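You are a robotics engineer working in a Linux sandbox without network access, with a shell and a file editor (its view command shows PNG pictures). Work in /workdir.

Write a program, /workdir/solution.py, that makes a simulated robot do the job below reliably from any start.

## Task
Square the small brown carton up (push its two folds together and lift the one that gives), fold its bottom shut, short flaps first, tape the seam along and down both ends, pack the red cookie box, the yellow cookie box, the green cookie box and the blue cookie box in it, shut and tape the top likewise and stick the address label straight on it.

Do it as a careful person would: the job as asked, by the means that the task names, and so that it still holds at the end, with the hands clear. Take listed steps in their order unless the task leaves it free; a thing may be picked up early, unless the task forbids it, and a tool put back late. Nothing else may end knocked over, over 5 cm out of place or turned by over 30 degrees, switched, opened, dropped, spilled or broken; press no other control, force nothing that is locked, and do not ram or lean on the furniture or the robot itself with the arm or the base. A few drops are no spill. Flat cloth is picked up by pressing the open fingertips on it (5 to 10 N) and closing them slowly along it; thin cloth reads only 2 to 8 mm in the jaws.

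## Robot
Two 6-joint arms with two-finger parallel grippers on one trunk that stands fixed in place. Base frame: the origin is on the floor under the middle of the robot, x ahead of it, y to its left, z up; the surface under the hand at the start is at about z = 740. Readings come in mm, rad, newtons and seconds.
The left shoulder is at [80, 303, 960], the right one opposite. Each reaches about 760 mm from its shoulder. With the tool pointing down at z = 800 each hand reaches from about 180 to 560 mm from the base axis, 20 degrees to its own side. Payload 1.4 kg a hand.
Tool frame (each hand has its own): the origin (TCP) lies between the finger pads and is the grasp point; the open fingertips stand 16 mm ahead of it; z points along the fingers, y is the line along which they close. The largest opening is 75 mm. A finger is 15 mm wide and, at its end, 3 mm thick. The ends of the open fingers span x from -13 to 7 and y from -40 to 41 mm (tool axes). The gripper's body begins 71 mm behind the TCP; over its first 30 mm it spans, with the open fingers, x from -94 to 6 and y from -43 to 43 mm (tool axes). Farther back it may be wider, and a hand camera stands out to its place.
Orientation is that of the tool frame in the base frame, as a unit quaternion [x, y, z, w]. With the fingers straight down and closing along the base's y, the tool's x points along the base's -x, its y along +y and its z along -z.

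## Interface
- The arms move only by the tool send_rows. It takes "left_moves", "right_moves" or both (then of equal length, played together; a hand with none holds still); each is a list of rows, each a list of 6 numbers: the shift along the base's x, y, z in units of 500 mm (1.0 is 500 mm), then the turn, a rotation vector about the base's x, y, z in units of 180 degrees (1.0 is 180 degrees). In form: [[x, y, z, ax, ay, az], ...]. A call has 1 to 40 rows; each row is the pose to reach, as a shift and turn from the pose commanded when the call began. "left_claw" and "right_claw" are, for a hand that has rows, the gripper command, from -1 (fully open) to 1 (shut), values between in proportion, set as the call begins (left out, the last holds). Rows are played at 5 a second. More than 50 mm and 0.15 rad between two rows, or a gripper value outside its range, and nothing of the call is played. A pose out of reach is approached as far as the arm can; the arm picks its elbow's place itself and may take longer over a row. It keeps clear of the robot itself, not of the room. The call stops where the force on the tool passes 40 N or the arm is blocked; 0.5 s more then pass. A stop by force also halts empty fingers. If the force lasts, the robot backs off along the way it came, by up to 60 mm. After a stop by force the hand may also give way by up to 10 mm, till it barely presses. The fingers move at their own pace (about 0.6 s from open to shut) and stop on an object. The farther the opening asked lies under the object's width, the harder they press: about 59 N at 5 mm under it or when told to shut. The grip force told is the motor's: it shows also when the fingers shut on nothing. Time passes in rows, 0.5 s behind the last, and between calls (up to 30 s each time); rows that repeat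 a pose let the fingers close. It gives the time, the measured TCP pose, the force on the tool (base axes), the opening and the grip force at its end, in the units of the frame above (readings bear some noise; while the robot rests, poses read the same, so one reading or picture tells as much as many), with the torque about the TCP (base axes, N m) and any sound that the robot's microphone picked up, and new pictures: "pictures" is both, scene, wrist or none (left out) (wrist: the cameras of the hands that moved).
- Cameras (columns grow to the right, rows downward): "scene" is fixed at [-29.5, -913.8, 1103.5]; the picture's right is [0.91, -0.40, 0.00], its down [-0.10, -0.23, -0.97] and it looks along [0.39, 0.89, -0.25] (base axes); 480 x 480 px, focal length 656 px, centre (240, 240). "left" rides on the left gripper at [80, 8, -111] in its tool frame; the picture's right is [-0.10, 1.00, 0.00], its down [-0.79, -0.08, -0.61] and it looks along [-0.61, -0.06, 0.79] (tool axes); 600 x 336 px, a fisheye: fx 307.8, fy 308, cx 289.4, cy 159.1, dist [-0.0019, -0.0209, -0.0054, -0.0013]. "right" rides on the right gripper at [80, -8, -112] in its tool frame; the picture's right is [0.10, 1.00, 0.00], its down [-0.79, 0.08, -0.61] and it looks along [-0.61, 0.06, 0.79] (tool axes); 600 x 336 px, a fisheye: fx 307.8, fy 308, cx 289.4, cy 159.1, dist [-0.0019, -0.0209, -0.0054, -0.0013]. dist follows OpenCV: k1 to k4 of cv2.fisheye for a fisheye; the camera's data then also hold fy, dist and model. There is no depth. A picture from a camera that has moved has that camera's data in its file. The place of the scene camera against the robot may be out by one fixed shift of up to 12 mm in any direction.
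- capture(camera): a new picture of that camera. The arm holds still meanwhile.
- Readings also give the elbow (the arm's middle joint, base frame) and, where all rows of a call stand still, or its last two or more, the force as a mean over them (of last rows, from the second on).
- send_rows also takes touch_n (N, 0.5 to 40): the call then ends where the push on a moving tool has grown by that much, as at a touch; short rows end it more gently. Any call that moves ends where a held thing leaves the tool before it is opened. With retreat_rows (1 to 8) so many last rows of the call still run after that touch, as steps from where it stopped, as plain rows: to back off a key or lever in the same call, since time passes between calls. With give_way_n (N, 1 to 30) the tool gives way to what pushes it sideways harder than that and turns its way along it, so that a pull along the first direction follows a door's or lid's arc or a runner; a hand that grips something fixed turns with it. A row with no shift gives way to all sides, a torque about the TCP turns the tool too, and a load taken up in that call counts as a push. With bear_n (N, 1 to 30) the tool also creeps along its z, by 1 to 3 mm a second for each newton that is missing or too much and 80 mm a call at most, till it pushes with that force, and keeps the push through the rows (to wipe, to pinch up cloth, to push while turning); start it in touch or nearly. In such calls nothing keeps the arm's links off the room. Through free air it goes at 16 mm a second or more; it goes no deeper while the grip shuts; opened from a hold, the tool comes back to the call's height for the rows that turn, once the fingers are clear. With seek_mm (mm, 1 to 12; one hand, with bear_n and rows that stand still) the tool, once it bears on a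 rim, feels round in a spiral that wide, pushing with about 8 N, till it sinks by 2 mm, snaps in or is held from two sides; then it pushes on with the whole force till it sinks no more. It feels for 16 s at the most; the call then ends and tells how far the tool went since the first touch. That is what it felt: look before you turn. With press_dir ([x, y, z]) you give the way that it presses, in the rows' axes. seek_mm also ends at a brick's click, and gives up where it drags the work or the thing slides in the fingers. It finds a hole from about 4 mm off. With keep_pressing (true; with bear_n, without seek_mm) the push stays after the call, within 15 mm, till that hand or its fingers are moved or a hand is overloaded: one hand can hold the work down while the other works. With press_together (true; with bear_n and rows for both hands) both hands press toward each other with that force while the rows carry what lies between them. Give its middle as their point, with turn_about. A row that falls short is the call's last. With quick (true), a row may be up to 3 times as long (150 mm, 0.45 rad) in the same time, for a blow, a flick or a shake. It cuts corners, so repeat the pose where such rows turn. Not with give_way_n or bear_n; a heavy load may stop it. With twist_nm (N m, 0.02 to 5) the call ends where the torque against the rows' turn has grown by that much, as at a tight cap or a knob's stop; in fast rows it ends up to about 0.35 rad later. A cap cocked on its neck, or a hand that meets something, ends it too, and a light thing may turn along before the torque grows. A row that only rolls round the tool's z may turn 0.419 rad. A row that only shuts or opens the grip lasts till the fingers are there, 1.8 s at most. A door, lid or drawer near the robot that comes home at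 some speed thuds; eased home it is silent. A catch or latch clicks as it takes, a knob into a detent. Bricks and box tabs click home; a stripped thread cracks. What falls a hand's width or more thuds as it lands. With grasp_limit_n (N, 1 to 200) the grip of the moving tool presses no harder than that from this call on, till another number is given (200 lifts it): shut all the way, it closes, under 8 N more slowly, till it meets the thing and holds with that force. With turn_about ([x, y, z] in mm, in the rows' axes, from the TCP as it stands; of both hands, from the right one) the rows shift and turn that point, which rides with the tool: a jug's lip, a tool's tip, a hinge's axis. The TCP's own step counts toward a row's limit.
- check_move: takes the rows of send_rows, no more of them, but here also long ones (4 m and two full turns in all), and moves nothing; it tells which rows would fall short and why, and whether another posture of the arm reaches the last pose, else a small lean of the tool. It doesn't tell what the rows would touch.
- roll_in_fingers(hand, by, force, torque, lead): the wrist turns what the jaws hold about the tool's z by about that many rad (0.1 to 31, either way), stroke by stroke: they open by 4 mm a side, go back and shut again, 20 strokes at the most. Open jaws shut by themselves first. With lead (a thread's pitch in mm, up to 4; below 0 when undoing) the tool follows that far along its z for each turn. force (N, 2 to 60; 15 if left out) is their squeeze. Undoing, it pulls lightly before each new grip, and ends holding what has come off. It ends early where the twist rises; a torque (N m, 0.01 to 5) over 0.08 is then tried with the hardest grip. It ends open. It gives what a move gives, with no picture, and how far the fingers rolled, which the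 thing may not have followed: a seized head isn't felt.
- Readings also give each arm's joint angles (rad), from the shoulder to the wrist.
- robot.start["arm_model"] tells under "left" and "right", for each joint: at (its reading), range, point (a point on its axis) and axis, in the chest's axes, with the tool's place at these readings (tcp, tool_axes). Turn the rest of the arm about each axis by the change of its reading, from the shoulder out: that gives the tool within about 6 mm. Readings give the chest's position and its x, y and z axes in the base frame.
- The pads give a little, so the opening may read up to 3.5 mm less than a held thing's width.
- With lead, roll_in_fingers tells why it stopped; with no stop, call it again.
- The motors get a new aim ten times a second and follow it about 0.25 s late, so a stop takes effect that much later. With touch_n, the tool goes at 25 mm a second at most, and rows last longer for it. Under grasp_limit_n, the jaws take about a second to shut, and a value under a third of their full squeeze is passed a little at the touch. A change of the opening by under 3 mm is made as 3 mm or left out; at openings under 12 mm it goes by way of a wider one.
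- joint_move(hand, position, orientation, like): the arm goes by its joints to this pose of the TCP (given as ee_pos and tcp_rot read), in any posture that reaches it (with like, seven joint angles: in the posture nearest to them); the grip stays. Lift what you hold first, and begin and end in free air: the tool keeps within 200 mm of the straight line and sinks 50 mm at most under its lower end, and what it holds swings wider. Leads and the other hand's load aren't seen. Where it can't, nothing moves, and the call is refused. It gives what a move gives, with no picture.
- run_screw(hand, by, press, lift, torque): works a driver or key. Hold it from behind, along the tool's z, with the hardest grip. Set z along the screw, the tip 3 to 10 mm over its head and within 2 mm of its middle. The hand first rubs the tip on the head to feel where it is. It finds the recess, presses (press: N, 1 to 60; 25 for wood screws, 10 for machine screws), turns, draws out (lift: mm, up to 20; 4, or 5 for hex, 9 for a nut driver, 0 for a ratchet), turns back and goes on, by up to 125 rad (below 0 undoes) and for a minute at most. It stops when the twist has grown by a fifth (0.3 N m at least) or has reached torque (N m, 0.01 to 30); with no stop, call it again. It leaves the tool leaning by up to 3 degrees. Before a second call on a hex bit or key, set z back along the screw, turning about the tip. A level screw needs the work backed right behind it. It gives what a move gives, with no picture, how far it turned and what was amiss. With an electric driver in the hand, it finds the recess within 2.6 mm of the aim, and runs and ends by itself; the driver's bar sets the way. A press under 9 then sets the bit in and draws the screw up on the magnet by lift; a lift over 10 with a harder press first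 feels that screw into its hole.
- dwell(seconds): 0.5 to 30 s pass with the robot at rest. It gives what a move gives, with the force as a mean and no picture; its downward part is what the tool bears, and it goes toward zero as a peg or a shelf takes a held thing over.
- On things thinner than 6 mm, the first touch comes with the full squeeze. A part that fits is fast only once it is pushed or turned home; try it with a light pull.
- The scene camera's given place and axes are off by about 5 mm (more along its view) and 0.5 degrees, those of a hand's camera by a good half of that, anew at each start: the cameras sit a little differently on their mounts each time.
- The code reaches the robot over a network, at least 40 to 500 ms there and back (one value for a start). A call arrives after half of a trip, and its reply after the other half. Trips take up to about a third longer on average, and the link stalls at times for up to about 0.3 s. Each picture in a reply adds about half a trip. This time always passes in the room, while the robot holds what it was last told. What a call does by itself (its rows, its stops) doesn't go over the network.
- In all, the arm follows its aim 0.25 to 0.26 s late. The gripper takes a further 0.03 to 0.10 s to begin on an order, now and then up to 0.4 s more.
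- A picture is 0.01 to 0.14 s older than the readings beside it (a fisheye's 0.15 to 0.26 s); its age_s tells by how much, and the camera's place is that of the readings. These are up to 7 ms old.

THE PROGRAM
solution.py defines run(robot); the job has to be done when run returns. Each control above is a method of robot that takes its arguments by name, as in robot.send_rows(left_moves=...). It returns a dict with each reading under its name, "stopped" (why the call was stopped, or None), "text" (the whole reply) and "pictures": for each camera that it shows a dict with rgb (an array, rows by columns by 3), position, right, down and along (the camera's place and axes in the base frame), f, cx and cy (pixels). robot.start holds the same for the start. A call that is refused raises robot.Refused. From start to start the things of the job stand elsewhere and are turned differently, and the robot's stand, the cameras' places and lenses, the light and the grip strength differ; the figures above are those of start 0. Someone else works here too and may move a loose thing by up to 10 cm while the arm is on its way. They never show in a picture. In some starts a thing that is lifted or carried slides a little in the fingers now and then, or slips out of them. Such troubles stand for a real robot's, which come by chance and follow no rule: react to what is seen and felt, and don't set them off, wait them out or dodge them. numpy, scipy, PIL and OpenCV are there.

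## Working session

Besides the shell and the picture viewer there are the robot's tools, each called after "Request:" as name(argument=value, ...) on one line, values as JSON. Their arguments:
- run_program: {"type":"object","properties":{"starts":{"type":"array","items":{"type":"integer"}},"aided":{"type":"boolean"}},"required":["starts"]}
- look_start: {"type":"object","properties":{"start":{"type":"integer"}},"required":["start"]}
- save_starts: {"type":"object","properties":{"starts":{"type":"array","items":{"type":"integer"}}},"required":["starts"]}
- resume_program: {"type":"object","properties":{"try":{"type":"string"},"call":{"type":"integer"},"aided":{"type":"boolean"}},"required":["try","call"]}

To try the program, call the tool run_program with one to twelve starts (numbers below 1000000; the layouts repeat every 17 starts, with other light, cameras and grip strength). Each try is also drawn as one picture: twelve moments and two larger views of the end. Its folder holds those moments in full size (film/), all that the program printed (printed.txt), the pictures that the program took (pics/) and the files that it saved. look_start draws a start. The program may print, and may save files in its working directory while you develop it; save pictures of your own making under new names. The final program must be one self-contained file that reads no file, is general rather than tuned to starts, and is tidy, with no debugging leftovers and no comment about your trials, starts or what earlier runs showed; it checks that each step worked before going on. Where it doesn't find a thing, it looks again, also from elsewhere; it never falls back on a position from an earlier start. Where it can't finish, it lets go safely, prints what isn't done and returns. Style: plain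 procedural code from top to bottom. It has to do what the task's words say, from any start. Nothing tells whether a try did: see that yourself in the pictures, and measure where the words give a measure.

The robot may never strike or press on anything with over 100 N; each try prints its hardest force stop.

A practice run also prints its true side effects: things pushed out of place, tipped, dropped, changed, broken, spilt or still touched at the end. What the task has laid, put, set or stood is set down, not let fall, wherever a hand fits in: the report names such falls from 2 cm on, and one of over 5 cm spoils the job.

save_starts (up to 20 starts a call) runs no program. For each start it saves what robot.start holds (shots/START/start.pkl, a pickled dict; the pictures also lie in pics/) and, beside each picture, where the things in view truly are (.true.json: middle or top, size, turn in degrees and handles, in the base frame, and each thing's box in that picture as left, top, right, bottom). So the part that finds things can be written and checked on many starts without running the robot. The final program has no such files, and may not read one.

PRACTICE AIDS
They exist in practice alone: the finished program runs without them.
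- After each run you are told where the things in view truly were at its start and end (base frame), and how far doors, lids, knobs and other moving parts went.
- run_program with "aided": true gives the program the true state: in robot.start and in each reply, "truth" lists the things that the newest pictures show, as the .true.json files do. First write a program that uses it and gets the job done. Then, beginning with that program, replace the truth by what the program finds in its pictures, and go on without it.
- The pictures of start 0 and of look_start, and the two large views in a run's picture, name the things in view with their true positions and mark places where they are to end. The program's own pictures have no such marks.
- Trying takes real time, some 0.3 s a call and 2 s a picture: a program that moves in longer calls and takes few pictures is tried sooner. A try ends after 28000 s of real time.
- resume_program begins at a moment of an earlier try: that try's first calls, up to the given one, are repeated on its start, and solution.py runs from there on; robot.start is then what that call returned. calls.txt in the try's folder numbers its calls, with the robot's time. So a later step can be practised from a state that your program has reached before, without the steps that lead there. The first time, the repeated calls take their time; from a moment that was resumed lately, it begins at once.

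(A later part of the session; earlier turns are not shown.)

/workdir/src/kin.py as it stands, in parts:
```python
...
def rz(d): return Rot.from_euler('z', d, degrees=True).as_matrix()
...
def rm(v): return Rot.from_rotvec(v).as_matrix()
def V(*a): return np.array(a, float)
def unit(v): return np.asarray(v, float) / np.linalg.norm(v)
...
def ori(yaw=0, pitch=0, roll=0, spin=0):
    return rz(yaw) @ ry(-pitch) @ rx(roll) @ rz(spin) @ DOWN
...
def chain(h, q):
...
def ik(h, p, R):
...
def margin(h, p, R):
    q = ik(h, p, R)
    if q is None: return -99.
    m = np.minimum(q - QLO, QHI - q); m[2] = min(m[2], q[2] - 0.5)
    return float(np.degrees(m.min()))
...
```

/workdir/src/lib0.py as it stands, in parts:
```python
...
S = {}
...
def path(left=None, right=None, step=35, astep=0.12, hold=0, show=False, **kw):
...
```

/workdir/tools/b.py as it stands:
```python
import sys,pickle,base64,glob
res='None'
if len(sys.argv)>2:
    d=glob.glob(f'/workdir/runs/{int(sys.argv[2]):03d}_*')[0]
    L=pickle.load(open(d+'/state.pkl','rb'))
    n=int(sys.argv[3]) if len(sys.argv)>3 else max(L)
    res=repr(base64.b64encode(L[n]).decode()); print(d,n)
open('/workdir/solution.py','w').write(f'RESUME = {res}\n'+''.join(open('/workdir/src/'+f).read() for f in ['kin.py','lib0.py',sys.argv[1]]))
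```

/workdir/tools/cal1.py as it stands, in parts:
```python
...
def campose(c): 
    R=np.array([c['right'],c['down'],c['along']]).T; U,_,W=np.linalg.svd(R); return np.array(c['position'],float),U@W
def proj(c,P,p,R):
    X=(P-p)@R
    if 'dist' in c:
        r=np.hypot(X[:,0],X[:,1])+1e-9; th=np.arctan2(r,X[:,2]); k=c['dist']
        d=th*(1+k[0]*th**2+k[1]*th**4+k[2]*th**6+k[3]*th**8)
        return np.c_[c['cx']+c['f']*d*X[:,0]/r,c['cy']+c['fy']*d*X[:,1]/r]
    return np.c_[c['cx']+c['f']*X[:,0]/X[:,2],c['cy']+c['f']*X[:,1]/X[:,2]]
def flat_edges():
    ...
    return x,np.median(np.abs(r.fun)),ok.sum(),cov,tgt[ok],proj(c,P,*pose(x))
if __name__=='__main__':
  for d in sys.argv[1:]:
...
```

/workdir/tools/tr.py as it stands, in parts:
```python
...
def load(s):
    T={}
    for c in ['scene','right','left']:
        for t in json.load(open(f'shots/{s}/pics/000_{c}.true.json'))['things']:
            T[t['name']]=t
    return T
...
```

View /workdir/view/a.png

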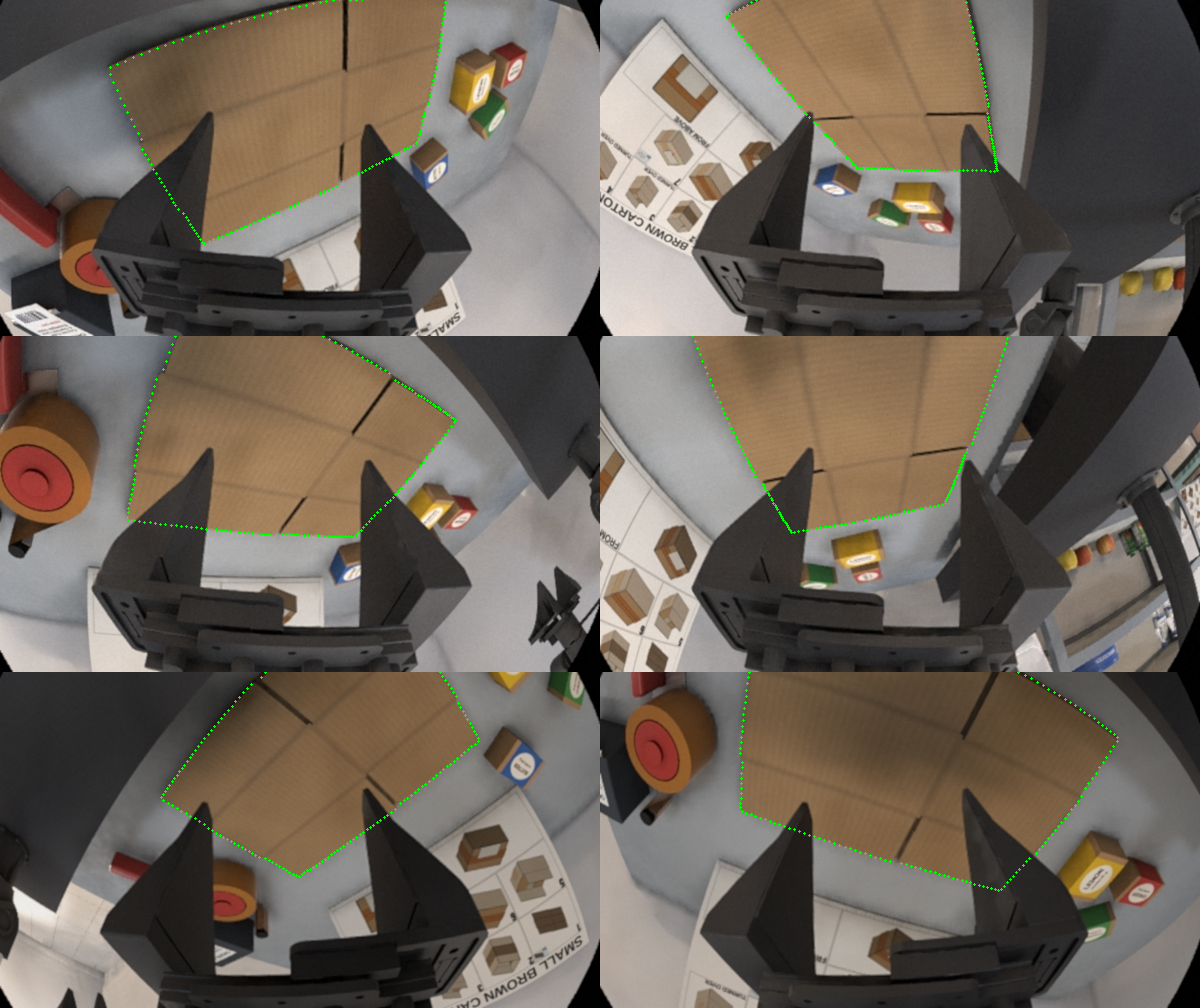

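```bash
cd /workdir; cat > tools/cal2.py <<'E'
from cal1 import *
np.set_printoptions(precision=2)
def measure(c,P,T,N,pose,rad):
    im=c['rgb'].astype(float); br=gaussian_filter(im.sum(2),1); ch=gaussian_filter((im[...,0]-im[...,2]),0.7)
    u=proj(c,P,*pose); t=proj(c,P+T,*pose)-u; t/=np.linalg.norm(t,axis=1)[:,None]; n=np.c_[t[:,1],-t[:,0]]
    n*=np.sign(((proj(c,P+N,*pose)-u)*n).sum(1))[:,None]
    s=np.arange(-rad-3,rad+3.01,0.5); Q=u[:,None]+n[:,None]*s[None,:,None]
    f=map_coordinates(ch,[Q[...,1]-.5,Q[...,0]-.5],order=1,cval=np.nan); b=map_coordinates(br,[Q[...,1]-.5,Q[...,0]-.5],order=1,cval=0)
    g=np.nan_to_num(f[:,:-6]-f[:,6:]); g[(b[:,6:]<200)]=0
    k=g.argmax(1); ok=g.max(1)>15
    kk=np.clip(k,2,g.shape[1]-3); w=np.stack([g[np.arange(len(g)),kk+j] for j in range(-2,3)],1); w=np.maximum(w-w.min(1,keepdims=True),1e-6)
    off=s[3:-3][kk]+0.5*(w*np.arange(-2,3)).sum(1)/w.sum(1)
    return ok,(u+n*off[:,None])[ok],n[ok]
def grav(h,q):
    p,R,P,A=chain(h,q)
    ms=[(1,0.5*(P[1]+P[2]),1.3),(2,0.5*(P[2]+P[3]),0.9),(3,P[4],0.45),(4,P[5],0.4),(5,p-80*R[:,2]-30*R[:,0],0.6)]
    return np.array([sum(A[j]@np.cross(c-P[j],V(0,0,-9.81*m)) for k,c,m in ms if k>=j) for j in range(6)])/1000
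for d in sys.argv[1:]:
  out,TT=pickle.load(open(d+'/cal.pkl','rb'))
  P,T,N=flat_edges(); Rz=rz(TT['c']['yaw']); P=P@Rz.T+V(*TT['c']['centre'][:2],740);T=T@Rz.T;N=N@Rz.T
  for h in ('right','left'):
    O=[]
    for hh,c,r in out:
        if hh!=h: continue
        pt=V(*r[h+'_ee_pos']);Rt=Rot.from_quat(r[h+'_tcp_rot']).as_matrix(); pc,Rc=campose(c)
        q=np.delete(r[h+'_joint angles'],2)
        O.append((c,q,Rt.T@(pc-pt),Rt.T@Rc,grav(h,q)))
    mp=np.mean([o[2] for o in O],0); mR=Rot.from_matrix([o[3] for o in O]).mean().as_matrix()
    def pose(o,x):
        p,R,_,_=chain(h,o[1]+np.radians(x[:6]+x[12:18]*o[4]))
        p=p+x[18:21]; R=rm(np.radians(x[21:24]))@R
        return p+R@(mp+x[6:9]),R@rm(np.radians(x[9:12]))@mR
    for name,sd in (('off',np.r_[[3]*6,[2]*3,[.3]*3,[1e-4]*6,[1e-3]*6]),('off+grav',np.r_[[3]*6,[2]*3,[.3]*3,[.3]*3,[1]*3,[1e-3]*6]),('off+grav+base',np.r_[[3]*6,[2]*3,[.3]*3,[.3]*3,[1]*3,[5]*3,[1]*3])):
      x=np.zeros(24)
      for rad in (30,12,5,4):
        M=[measure(o[0],P,T,N,pose(o,x),rad) for o in O]
        def f(x): return np.concatenate([((proj(o[0],P[m[0]],*pose(o,x))-m[1])*m[2]).sum(1) for o,m in zip(O,M)]+[x/sd*1.5])
        r=least_squares(f,x,loss='soft_l1',f_scale=max(rad/6,0.5),x_scale=sd,max_nfev=15); x=r.x
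      print(d[-6:],h,name,'med %.2f'%np.median(np.abs(r.fun)),x[:6],x[6:12],x[12:18] if 'grav' in name else '',x[18:] if 'base' in name else '')
E
cd tools; python3 cal2.py ../runs/011_start1 ../runs/011_start3
```

```text
start1 right off med 0.59 [ 0.36  0.05  0.82 -1.74  0.62 -1.51] [-3.38  1.66  4.59  0.08 -0.02 -0.05]  
start1 right off+grav med 0.31 [ 0.36 -1.82  0.57 -1.81  0.63 -1.66] [-3.63  1.01  8.02 -0.05  0.13 -0.04] [-0.    0.12  0.16  0.57  0.57  1.12] 
start1 right off+grav+base med 0.29 [ 0.92 -2.99  1.54 -2.33  0.75 -1.68] [-3.6   0.89  5.45 -0.15  0.03 -0.04] [-0.    0.16  0.14  0.36 -0.41  1.22] [ 3.48 -1.09 -4.68 -0.47  0.54 -0.56]
start1 left off med 0.55 [-1.24 -0.8   1.03  0.45 -0.94 -0.33] [-5.97 -3.    4.91 -0.33  0.45  0.04]  
start1 left off+grav med 0.42 [-1.3   0.61 -1.31  1.91 -0.98 -0.29] [-2.21 -3.07  6.42 -0.26 -0.13  0.04] [-0.   -0.02  0.05  0.54  0.01  7.29] 
start1 left off+grav+base med 0.34 [-1.29 -3.86  1.96  1.83 -0.98 -0.32] [-1.76 -2.28  4.77 -0.19 -0.12  0.04] [ 0.    0.18 -0.14  0.73  0.72  1.22] [ 7.79 -6.71 -8.51  0.36  0.41  0.05]
start3 right off med 0.72 [-0.51 -0.97  1.36  0.12  2.    1.94] [-8.4  -0.06  1.05  0.02  0.76  0.02]  
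start3 right off+grav med 0.42 [-0.38  0.01  0.43  1.4   2.14  2.03] [-4.25 -1.11  3.55 -0.21  0.24  0.05] [ 0.    0.01 -0.21  1.14  0.22  7.2 ] 
start3 right off+grav+base med 0.33 [ 0.36 -2.86  2.68  0.26  2.2   2.43] [-3.31 -0.81 -3.52 -0.21  0.1   0.05] [-0.    0.15 -0.12  0.85 -0.27  2.47] [ 9.58  3.65 -5.52 -0.45  0.44 -0.3 ]
start3 left off med 0.72 [ 0.63  0.02  0.87 -2.88 -0.59  0.72] [ 1.65  3.44 -0.28  0.2  -0.21 -0.05]  
start3 left off+grav med 0.38 [ 0.54 -3.86  3.71 -3.06 -0.58  0.91] [-1.69 -1.81  5.49 -0.5   0.55  0.03] [-0.    0.23 -0.31  1.02  1.63  0.03] 
start3 left off+grav+base med 0.29 [-0.37 -5.13  4.48 -2.36 -0.3  -0.41] [-2.51 -0.34  0.94 -0.3   0.77  0.02] [ 0.    0.27 -0.37  0.63  2.03  0.17] [-3.13 -9.   -7.42 -0.44 -0.07  0.35]
```

```bash
cd /workdir
cat > src/p1.py <<'E'
CAM = {'left': (V(80, 8, -111), V(-0.61, -0.06, 0.79)), 'right': (V(80, -8, -112), V(-0.61, 0.06, 0.79))}
def main():
    G=V(418,-269,769); Rg=rz(10)
    rng=np.random.default_rng(1); out=[]; h='right'
    for tg,dd,dist in [((135,0,0),(0,0,-1),230),((135,0,0),(0,-1,-1),190),((135,0,0),(0,1,-1),190),((135,0,0),(0.2,-1,-0.5),190),((135,0,0),(0.2,1,-0.5),190),((30,0,0),(0,0,-1),300),((-50,0,0),(0,0,-1),260),((-50,0,0),(0.2,-1,-1),240)]:
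        tg=G+Rg@V(*tg); dd=Rg@unit(dd); best=None
        for k in range(4000):
            R=ori(rng.uniform(-130,130),rng.uniform(-40,50),rng.uniform(-50,50))
            d=R@unit(V(-0.36,rng.uniform(-0.5,0.5),0.9)); cam=tg-d*dist; p=cam-R@CAM[h][0]
            if d@dd<0.9 or margin(h,p,R)<5 or p[2]<835 or cam[2]<860 or (p[1]<-330 and p[2]<860) or (p[1]>-190 and p[0]>520): continue
            if best is None or d@dd>best[0]: best=(d@dd,p,R)
        if best is None: print('none'); continue
        _,p,R=best
        q0=ik(h,*S['cmd'][h]);q1=ik(h,p,R)
        W=[chain(h,q0+(q1-q0)*t)[:2] for t in np.linspace(0,1,6)[1:]]
        W=[(w[0]+Z*(max(0,880-w[0][2]) if i<4 else 0),w[1]) for i,w in enumerate(W)]
        r=path(right=W,hold=3,step=45,astep=0.145,pictures='wrist')
        out.append((h,r['pictures'][h],S['last']))
    pickle.dump((out,S['T']),open('gun.pkl','wb'))
E
python3 tools/b.py p1.py
```

```text
(no output)
```

Request:
run_program(starts=[1])

```text
start 1: the program ran to its end; ended at 40 s after 8 calls; force stops 0; side effects: none; picture: runs/012_start1/film.png
truly, at the start (base frame, mm): small brown carton middle [412.0, 87.0, 741.0], turned -90.0 degrees; red cookie box middle [355.0, 397.0, 759.0], turned 170.0 degrees; small brown carton inside top [368.0, 88.0, 818.0], turned -90.0 degrees; yellow cookie box middle [361.0, 302.0, 759.0], turned 106.0 degrees; green cookie box middle [568.0, 343.0, 759.0], turned 70.0 degrees; blue cookie box middle [588.0, 241.0, 759.0], turned -162.0 degrees; address label middle [493.0, -393.0, 815.0], turned -90.0 degrees; small brown carton back bottom flap middle [323.0, -62.0, 750.0], turned to 0.0 degrees (shut 90.0, open 0.0); small brown carton front bottom flap middle [324.0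, 88.0, 741.0], turned to 0.0 degrees (shut 90.0, open 0.0); small brown carton back wall middle [411.0, -63.0, 750.0], turned to 178.0 degrees (shut 90.0, open 0.0); small brown carton left bottom flap middle [328.0, 113.0, 748.0], turned to 0.0 degrees (shut 90.0, open 0.0); small brown carton left wall middle [412.0, 112.0, 748.0], turned to 2.0 degrees (shut 90.0, open 0.0); small brown carton back top flap middle [499.0, -63.0, 750.0], turned to 0.0 degrees (shut 90.0, open 0.0); small brown carton front top flap middle [500.0, 87.0, 741.0], turned to 0.0 degrees (shut 90.0, open 0.0); small brown carton left top flap middle [497.0, 112.0, 748.0], turned to 0.0 degrees (shut 90.0, open 0.0); red tape gun middle [418.0, -269.0, 769.0], turned 10.0 degrees
truly, at the end (base frame, mm): small brown carton middle [412.0, 87.0, 741.0], turned -90.0 degrees; red cookie box middle [355.0, 397.0, 759.0], turned 170.0 degrees; small brown carton inside top [368.0, 88.0, 818.0], turned -90.0 degrees; yellow cookie box middle [361.0, 302.0, 759.0], turned 106.0 degrees; green cookie box middle [568.0, 343.0, 759.0], turned 70.0 degrees; blue cookie box middle [588.0, 241.0, 759.0], turned -162.0 degrees; address label middle [493.0, -393.0, 815.0], turned -90.0 degrees; red tape gun middle [418.0, -269.0, 769.0], turned 10.0 degrees; small brown carton back wall middle [411.0, -63.0, 750.0], turned to 178.0 degrees (shut 90.0, open 0.0); small brown carton back top flap middle [499.0, -63.0, 750.0], turned to 0.0 degrees (shut 90.0, open 0.0); small brown carton back bottom flap middle [323.0, -62.0, 750.0], turned to 0.0 degrees (shut 90.0, open 0.0); label feeder middle [519.0, -394.0, 777.0], turned -90.0 degrees; small brown carton front top flap middle [500.0, 87.0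, 741.0], turned to 0.0 degrees (shut 90.0, open 0.0); small brown carton front bottom flap middle [324.0, 88.0, 741.0], turned to 0.0 degrees (shut 90.0, open 0.0); small brown carton left wall middle [412.0, 112.0, 748.0], turned to 2.0 degrees (shut 90.0, open 0.0); small brown carton left bottom flap middle [328.0, 113.0, 748.0], turned to 0.0 degrees (shut 90.0, open 0.0)
truly, parts that move: small brown carton back bottom flap turns from 90 (shut) to 0 (open) degrees: 0 at the start, 0 to 0 on the way, 0 at the end; small brown carton front bottom flap turns from 90 (shut) to 0 (open) degrees: 0 at the start, 0 to 0 on the way, 0 at the end; small brown carton back wall turns from 90 (shut) to 0 (open) degrees: 178 at the start, 178 to 178 on the way, 178 at the end; small brown carton left bottom flap turns from 90 (shut) to 0 (open) degrees: 0 at the start, 0 to 0 on the way, 0 at the end; small brown carton left wall turns from 90 (shut) to 0 (open) degrees: 2 at the start, 2 to 2 on the way, 2 at the end; small brown carton back top flap turns from 90 (shut) to 0 (open) degrees: 0 at the start, 0 to 0 on the way, 0 at the end; small brown carton front top flap turns from 90 (shut) to 0 (open) degrees: 0 at the start, 0 to 0 on the way, 0 at the end; small brown carton left top flap turns from 90 (shut) to 0 (open) degrees: 0 at the start, 0 to 0 on the way, 0 at the end
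calls 8
```

```bash
cd /workdir; cat > tools/gunview.py <<'E'
from cal1 import *
out,_=pickle.load(open('/workdir/runs/012_start1/gun.pkl','rb'))
def grav(h,q):
    p,R,P,A=chain(h,q)
    ms=[(1,0.5*(P[1]+P[2]),1.3),(2,0.5*(P[2]+P[3]),0.9),(3,P[4],0.45),(4,P[5],0.4),(5,p-80*R[:,2]-30*R[:,0],0.6)]
    return np.array([sum(A[j]@np.cross(c-P[j],V(0,0,-9.81*m)) for k,c,m in ms if k>=j) for j in range(6)])/1000
x=np.r_[0.36,-1.82,0.57,-1.81,0.63,-1.66,-3.63,1.01,8.02,-0.05,0.13,-0.04,0,0.12,0.16,0.57,0.57,1.12]
G=V(418,-269,740);Rg=rz(10)
views=[]
for h,c,r in out:
    pt=V(*r[h+'_ee_pos']);Rt=Rot.from_quat(r[h+'_tcp_rot']).as_matrix(); pc,Rc=campose(c); q=np.delete(r[h+'_joint angles'],2)
    p,R,_,_=chain(h,q+np.radians(x[:6]+x[12:18]*grav(h,q)))
    views.append((c,p+R@(Rt.T@(pc-pt)+x[6:9]),R@rm(np.radians(x[9:12]))@Rt.T@Rc))
def ortho(v,z,x0,x1,y0,y1,k):
    X,Y=np.meshgrid(np.arange(x0,x1,1/k),np.arange(y1,y0,-1/k))
    P=np.c_[X.ravel(),Y.ravel(),np.full(X.size,z)]@Rg.T+G
    u=proj(v[0],P,v[1],v[2]).reshape(*X.shape,2).astype(np.float32)-.5
    im=cv2.remap(v[0]['rgb'],u[...,0],u[...,1],cv2.INTER_CUBIC); im=(255*(im/255.)**0.7).astype(np.uint8)
    for gx in range(x0,x1,20):
        cv2.putText(im,str(gx),(int((gx-x0)*k),10),0,0.35,(0,255,0))
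        for gy in range(y0,y1,20):
            cv2.circle(im,(int((gx-x0)*k),int((y1-gy)*k)),1,(0,255,0),-1)
            if gx==x0: cv2.putText(im,str(gy),(2,int((y1-gy)*k)),0,0.35,(0,255,0))
    return im
if __name__=='__main__':
    ims=[]
    for v in views[:6]:
        u=proj(v[0],(G+Rg@V(130,0,29))[None],v[1],v[2])[0]
        M=np.array([[4,0,280-4*u[0]],[0,4,250-4*u[1]]])
        im=cv2.warpAffine(v[0]['rgb'],M,(560,500),flags=cv2.INTER_CUBIC); ims.append((255*(im/255.)**0.6).astype(np.uint8))
        print(Rg.T@(v[1]-G))
    cv2.imwrite('/workdir/view/a.png',np.vstack([np.hstack(ims[:3]),np.hstack(ims[3:6])])[...,::-1])
    cv2.imwrite('/workdir/view/b.png',np.vstack([np.hstack([ortho(views[5],56,-20,180,-80,80,3),ortho(views[0],56,-20,180,-80,80,3)]),np.hstack([ortho(views[6],43,-180,20,-100,60,3),ortho(views[5],2,-20,180,-80,80,3)])])[...,::-1])
    print([Rg.T@(v[1]-G) for v in views[6:]])
E
cd tools; python3 gunview.py
```

```text
[132.4  -3.4 248.1]
[125.  133.9 148.2]
[ 151.5 -117.5  168.8]
[119.9 157.  130.2]
[  95.2 -139.4  143.9]
[ 26.    3.6 316.3]
[array([-46.6,   5.3, 278.4]), array([-76. , 160. , 192.5])]
```

View /workdir/view/a.png

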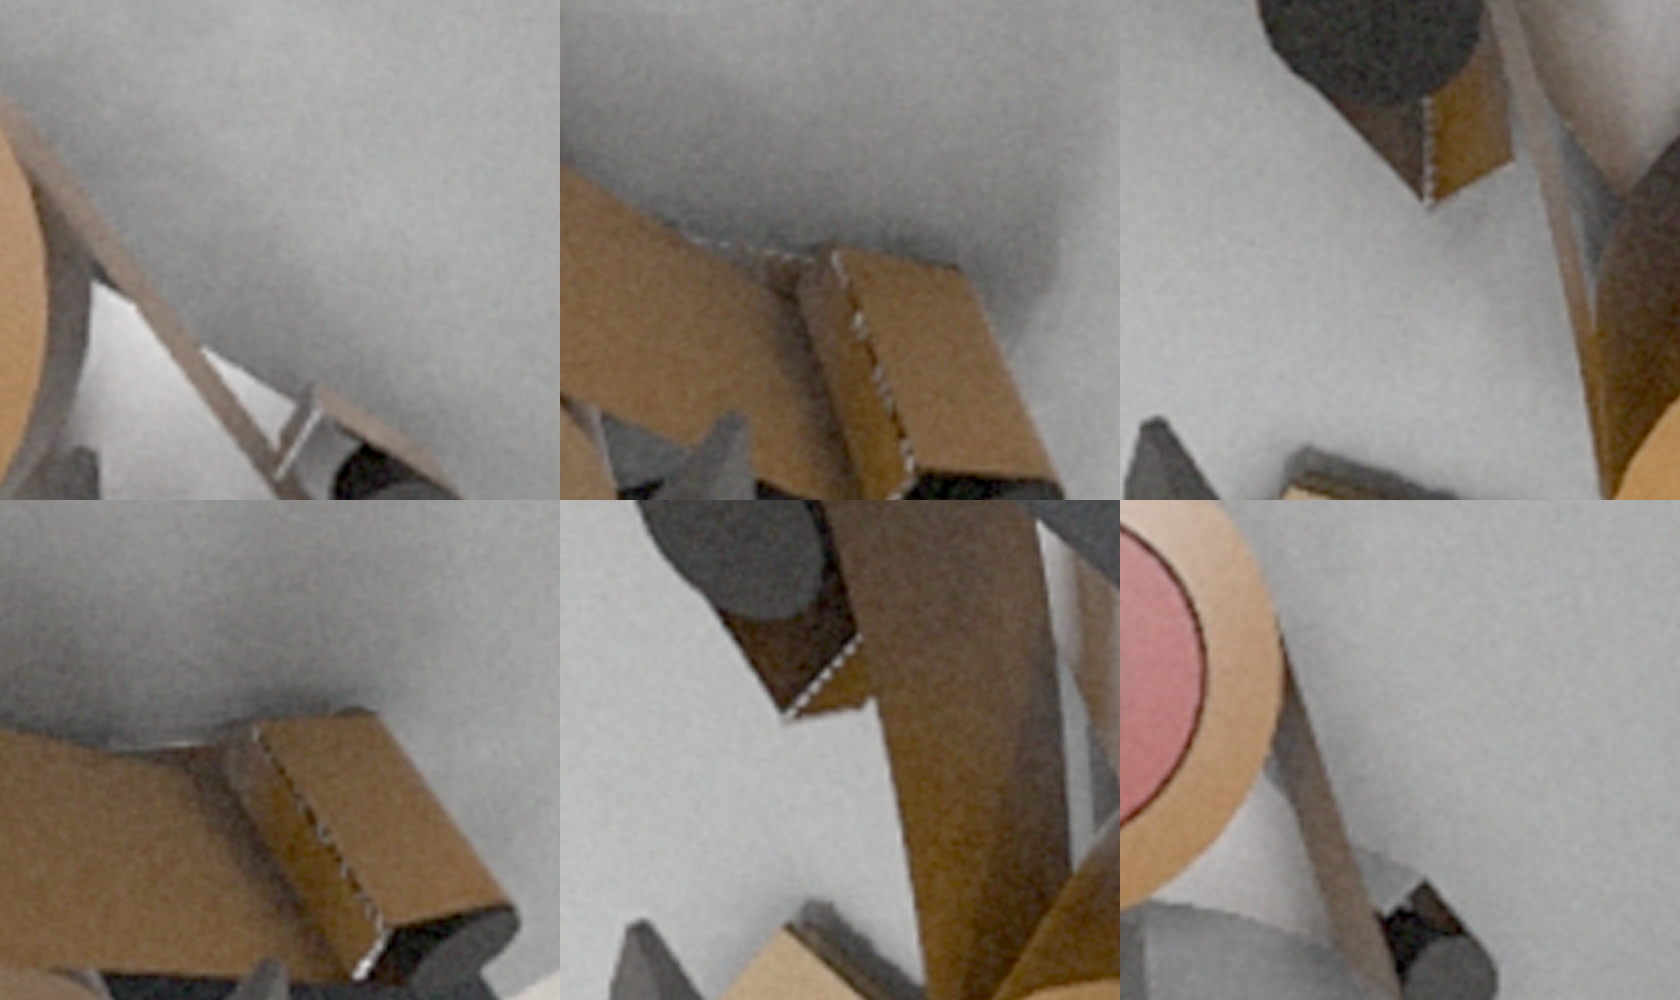

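View /workdir/view/b.png

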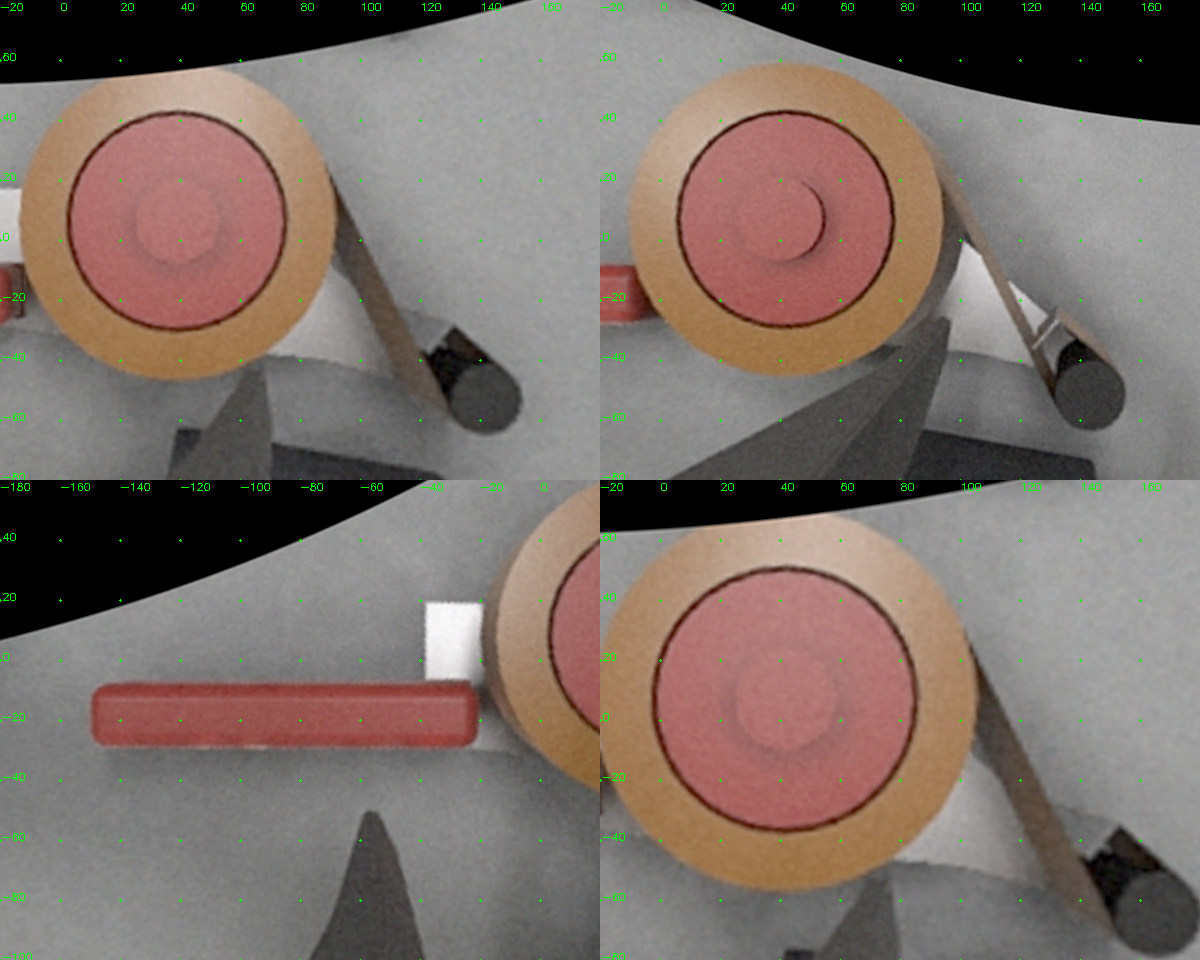

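```bash
cd /workdir && ls -la . src tools runs && cat src/kin.py src/lib0.py tools/b.py
```

```text
.:
total 52
drwxr-xr-x  9 agent agent 4096 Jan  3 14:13 .
drwxr-xr-x 22 root  root  4096 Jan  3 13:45 ..
drwxr-xr-x  2 agent agent 4096 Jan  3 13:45 pics
drwxr-xr-x 14 agent agent 4096 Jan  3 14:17 runs
drwxr-xr-x 19 agent agent 4096 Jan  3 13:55 shots
-rw-r--r--  1 agent agent 8473 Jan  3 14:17 solution.py
drwxr-xr-x  2 agent agent 4096 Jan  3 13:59 src
drwxr-xr-x  3 agent agent 4096 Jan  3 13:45 start0
drwxr-xr-x  2 agent agent 4096 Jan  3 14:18 tools
drwxr-xr-x  2 agent agent 4096 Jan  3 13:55 view

runs:
total 56
drwxr-xr-x 14 agent agent 4096 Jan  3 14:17 .
drwxr-xr-x  9 agent agent 4096 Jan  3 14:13 ..
drwxr-xr-x  3 agent agent 4096 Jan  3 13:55 002_start1
drwxr-xr-x  4 agent agent 4096 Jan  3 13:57 003_start0
drwxr-xr-x  4 agent agent 4096 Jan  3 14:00 004_start0
drwxr-xr-x  4 agent agent 4096 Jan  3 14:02 005_start3
drwxr-xr-x  4 agent agent 4096 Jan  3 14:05 006_start0
drwxr-xr-x  4 agent agent 4096 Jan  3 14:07 007_start0
drwxr-xr-x  4 agent agent 4096 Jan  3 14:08 008_start0
drwxr-xr-x  4 agent agent 4096 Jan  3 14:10 009_start0
drwxr-xr-x  4 agent agent 4096 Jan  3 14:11 010_start0
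drwxr-xr-x  4 agent agent 4096 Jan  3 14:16 011_start1
drwxr-xr-x  4 agent agent 4096 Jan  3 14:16 011_start3
drwxr-xr-x  4 agent agent 4096 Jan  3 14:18 012_start1

src:
total 20
drwxr-xr-x 2 agent agent 4096 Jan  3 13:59 .
drwxr-xr-x 9 agent agent 4096 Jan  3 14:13 ..
-rw-r--r-- 1 agent agent 3053 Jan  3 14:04 kin.py
-rw-r--r-- 1 agent agent 4082 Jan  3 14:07 lib0.py
-rw-r--r-- 1 agent agent 1324 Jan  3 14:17 p1.py

tools:
total 36
drwxr-xr-x 2 agent agent 4096 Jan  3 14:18 .
drwxr-xr-x 9 agent agent 4096 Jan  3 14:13 ..
-rw-r--r-- 1 agent agent  422 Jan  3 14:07 b.py
-rw-r--r-- 1 agent agent 3363 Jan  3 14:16 cal1.py
-rw-r--r-- 1 agent agent 2585 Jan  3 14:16 cal2.py
-rw-r--r-- 1 agent agent 1919 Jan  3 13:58 camfit.py
-rw-r--r-- 1 agent agent 2116 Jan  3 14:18 gunview.py
-rw-r--r-- 1 agent agent  525 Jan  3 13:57 mont.py
-rw-r--r-- 1 agent agent  805 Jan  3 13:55 tr.py
import numpy as np, cv2, time
from scipy.spatial.transform import Rotation as Rot
np.set_printoptions(precision=1, suppress=True, linewidth=170)
def rz(d): return Rot.from_euler('z', d, degrees=True).as_matrix()
def ry(d): return Rot.from_euler('y', d, degrees=True).as_matrix()
def rx(d): return Rot.from_euler('x', d, degrees=True).as_matrix()
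def rv(R): return Rot.from_matrix(R).as_rotvec()
def rm(v): return Rot.from_rotvec(v).as_matrix()
def V(*a): return np.array(a, float)
def unit(v): return np.asarray(v, float) / np.linalg.norm(v)
DOWN = np.diag([-1., 1, -1])
def ori(yaw=0, pitch=0, roll=0, spin=0):
    return rz(yaw) @ ry(-pitch) @ rx(roll) @ rz(spin) @ DOWN
def axes(z, x):
    z = unit(z); x = unit(np.asarray(x, float) - z * np.dot(x, z))
    return np.c_[x, np.cross(z, x), z]
QLO = V(-2.58309, -1.53589, 0.03491, -1.53589, 0.03491, -2.05949)
QHI = V(3.01942, 2.05949, 3.05433, 1.53589, 3.10669, 2.05949)
def _r(ax, a):
    c, s = np.cos(a), np.sin(a)
    if ax == 0: return np.array([[1, 0, 0], [0, c, -s], [0, s, c]])
    if ax == 1: return np.array([[c, 0, s], [0, 1, 0], [-s, 0, c]])
    return np.array([[c, -s, 0], [s, c, 0], [0, 0, 1]])
def chain(h, q):
    g = 1 if h == 'right' else -1
    ang = (g * q[0], q[1], q[2] - np.pi / 2, q[3], -g * (q[4] - np.pi / 2), g * q[5])
    ax = (2, 1, 1, 1, 2, 0); sg = (g, 1, 1, 1, -g, g)
    link = (V(20, 0, 0), V(0, 0, 264), V(245, 0, 60), V(74, 0, 0), V(35.3, 0, 0), V(131, 0, -44))
    p = V(60, -300 * g, 960); R = np.eye(3); P = []; A = []
    for i in range(6):
        P.append(p); A.append(R[:, ax[i]] * sg[i])
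        R = R @ _r(ax[i], ang[i]); p = p + R @ link[i]
    return p, R @ np.array([[0, 0, 1.], [0, 1, 0], [-1, 0, 0]]), np.array(P), np.array(A)
def jac(p, P, A): return np.r_[np.cross(A, p - P).T, A.T]
def ik(h, p, R):
    g = 1 if h == 'right' else -1
    z = R[:, 2]
    w = np.asarray(p, float) - 166.3 * z - 44 * R[:, 0] - V(60, -300 * g, 960)
    a = np.arctan2(w[1], w[0])
    Rl = _r(2, -a) @ R
    zl = Rl[:, 2]
    yaw = np.arcsin(np.clip(zl[1], -1, 1)); pit = np.arctan2(-zl[2], zl[0])
    r = np.hypot(w[0], w[1]) - 20 - 74 * np.cos(pit); zz = w[2] + 74 * np.sin(pit)
    d = np.hypot(r, zz); L1, L2 = 264., np.hypot(245, 60)
    c = (d * d - L1 * L1 - L2 * L2) / (2 * L1 * L2)
    if abs(c) > 1: return None
    e = np.arccos(c)
    q2 = np.arctan2(r, zz) - np.arctan2(L2 * np.sin(e), L1 + L2 * c)
    q3 = e + np.arctan2(60, 245)
    q4 = pit - (q2 + q3 - np.pi / 2)
    q4 = (q4 + np.pi) % (2 * np.pi) - np.pi
    M = (_r(1, pit) @ _r(2, yaw)).T @ Rl
    roll = np.arctan2(M[2, 1], M[1, 1])
    return V(g * a, q2, q3, q4, np.pi / 2 - g * yaw, g * roll)
def margin(h, p, R):
    q = ik(h, p, R)
    if q is None: return -99.
    m = np.minimum(q - QLO, QHI - q); m[2] = min(m[2], q[2] - 0.5)
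    return float(np.degrees(m.min()))
KP = V(80, 80, 80, 10, 10, 10)
def loaded(h, p, R, F, at=16):
    q = ik(h, p, R)
    p0, R0, P, A = chain(h, q)
    J = jac(p0 + at * R0[:, 2], P, A)
    return chain(h, q + J[:3].T @ np.asarray(F, float) / 1000 / KP)[:2]
import pickle, copy, base64
LOG = {}
S = {}
BOT = []
def init(robot):
    BOT.append(robot)
    if RESUME:
        S.update(pickle.loads(base64.b64decode(RESUME)))
        note(robot.start)
    else:
        S['last'] = robot.start
        S['cmd'] = {h: meas(h) for h in ('left', 'right')}
        S['T'] = {}; S['n'] = 0
        note(robot.start)
def keep():
    LOG[S['n']] = pickle.dumps({k: v for k, v in S.items() if k != 'pics'})
def run(robot):
    init(robot)
    try: main()
    finally:
        keep(); pickle.dump(LOG, open('state.pkl', 'wb')); print('calls', S['n'])
def call(name, **kw):
    keep()
    r = getattr(BOT[0], name)(**kw)
    S['n'] += 1
    note(r)
    return r
def note(r):
    if 'left_ee_pos' in r: S['last'] = {k: v for k, v in r.items() if k != 'pictures'}
    S.setdefault('pics', {}).update(r.get('pictures') or {})
    if r.get('truth') is not None: S['now'] = {t['name'].replace('small brown carton', 'c').strip(): t for t in r['truth']}; S['T'].update(S['now'])
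def meas(h):
    r = S['last']
    return np.array(r[h + '_ee_pos'], float), Rot.from_quat(r[h + '_tcp_rot']).as_matrix()
def force(h): return np.array(S['last'][h + '_ft_force'])
def path(left=None, right=None, step=35, astep=0.12, hold=0, show=False, **kw):
    T = {h: t for h, t in (('left', left), ('right', right)) if t is not None}
    rows = {h: [] for h in T}
    cur = {h: S['cmd'][h] for h in T}
    for k in range(len(next(iter(T.values())))):
        n = 1
        for h in T:
            p, R = T[h][k]; p0, R0 = cur[h]
            n = max(n, int(np.ceil(np.linalg.norm(np.array(p) - p0) / step)), int(np.ceil(np.linalg.norm(rv(R @ R0.T)) / astep)))
        for h in T:
            p, R = T[h][k]; p0, R0 = cur[h]; p = np.array(p, float); w = rv(R @ R0.T)
            rows[h] += [(p0 + (p - p0) * (i + 1) / n, rm(w * (i + 1) / n) @ R0) for i in range(n)]
            cur[h] = (p, R)
    for h in T:
        rows[h] += [rows[h][-1]] * hold
        m = [margin(h, *x) for x in rows[h]]
        if min(m) < 1: print('!! margin', h, min(m), ik(h, *rows[h][int(np.argmin(m))]))
    N = len(next(iter(rows.values())))
    for i0 in range(0, N, 40):
        a = {}
        for h in T:
            p0, R0 = S['cmd'][h]
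            a[h + '_moves'] = [list(map(float, np.r_[(p - p0) / 500, rv(R @ R0.T) / np.pi])) for p, R in rows[h][i0:i0 + 40]]
        k2 = dict(kw)
        if i0 + 40 < N: k2.pop('pictures', None)
        r = call('send_rows', **a, **k2)
        for h in T: S['cmd'][h] = rows[h][i0:i0 + 40][-1]
        odd = [k + ': ' + str(r[k]) for k in r if not k.startswith(('left_', 'right_', 'chest', 'left joints', 'right joints', 'stop')) and k not in ('t', 'text', 'pictures', 'truth')]
        bad = r['stopped'] or any('out of reach' in o for o in odd)
        if show or bad or odd:
            for h in T:
                p, R = meas(h)
                print('#%d' % S['n'], h[0], 'at', p, 'err', p - S['cmd'][h][0], np.degrees(rv(R @ S['cmd'][h][1].T)), 'F', force(h), 'op', r[h + '_opening'])
            if bad or odd: print('   ', r['stopped'] or '', *odd)
        if bad:
            for h in T: S['cmd'][h] = meas(h)
            break
    return r
def go(left=None, right=None, **kw):
    return path(None if left is None else [left], None if right is None else [right], **kw)
def snap(*cams):
    for c in cams: call('capture', camera=c)
def cs(tag='', extra=()):
    T = S['now']
    o = '#%d %s ' % (S['n'], tag)
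    if 'c' in T: o += 'c %s y%s t%s ' % (T['c']['centre'], T['c']['yaw'], T['c']['tilt'])
    w = [T[k]['now'] if k != 'c back wall' else 180 - T[k]['now'] for k in ('c left wall', 'c right wall', 'c back wall') if k in T]
    if w: o += 'th=%.1f ' % w[0]
    for k in sorted(T):
        if 'flap' in k and abs(T[k]['now']) > 0.9: o += k.split()[1][0].upper() + k.split()[2][0] + '=%.0f ' % T[k]['now']
    for k in extra:
        if k in T: o += '| %s %s y%s t%s ' % (k[-5:], T[k]['centre'], T[k].get('yaw'), T[k].get('tilt'))
    print(o.replace('.0', ''))
Z = V(0, 0, 1)
def tip(p, R): return (np.asarray(p, float) - 16 * R[:, 2], R)
import sys,pickle,base64,glob
res='None'
if len(sys.argv)>2:
    d=glob.glob(f'/workdir/runs/{int(sys.argv[2]):03d}_*')[0]
    L=pickle.load(open(d+'/state.pkl','rb'))
    n=int(sys.argv[3]) if len(sys.argv)>3 else max(L)
    res=repr(base64.b64encode(L[n]).decode()); print(d,n)
open('/workdir/solution.py','w').write(f'RESUME = {res}\n'+''.join(open('/workdir/src/'+f).read() for f in ['kin.py','lib0.py',sys.argv[1]]))
```

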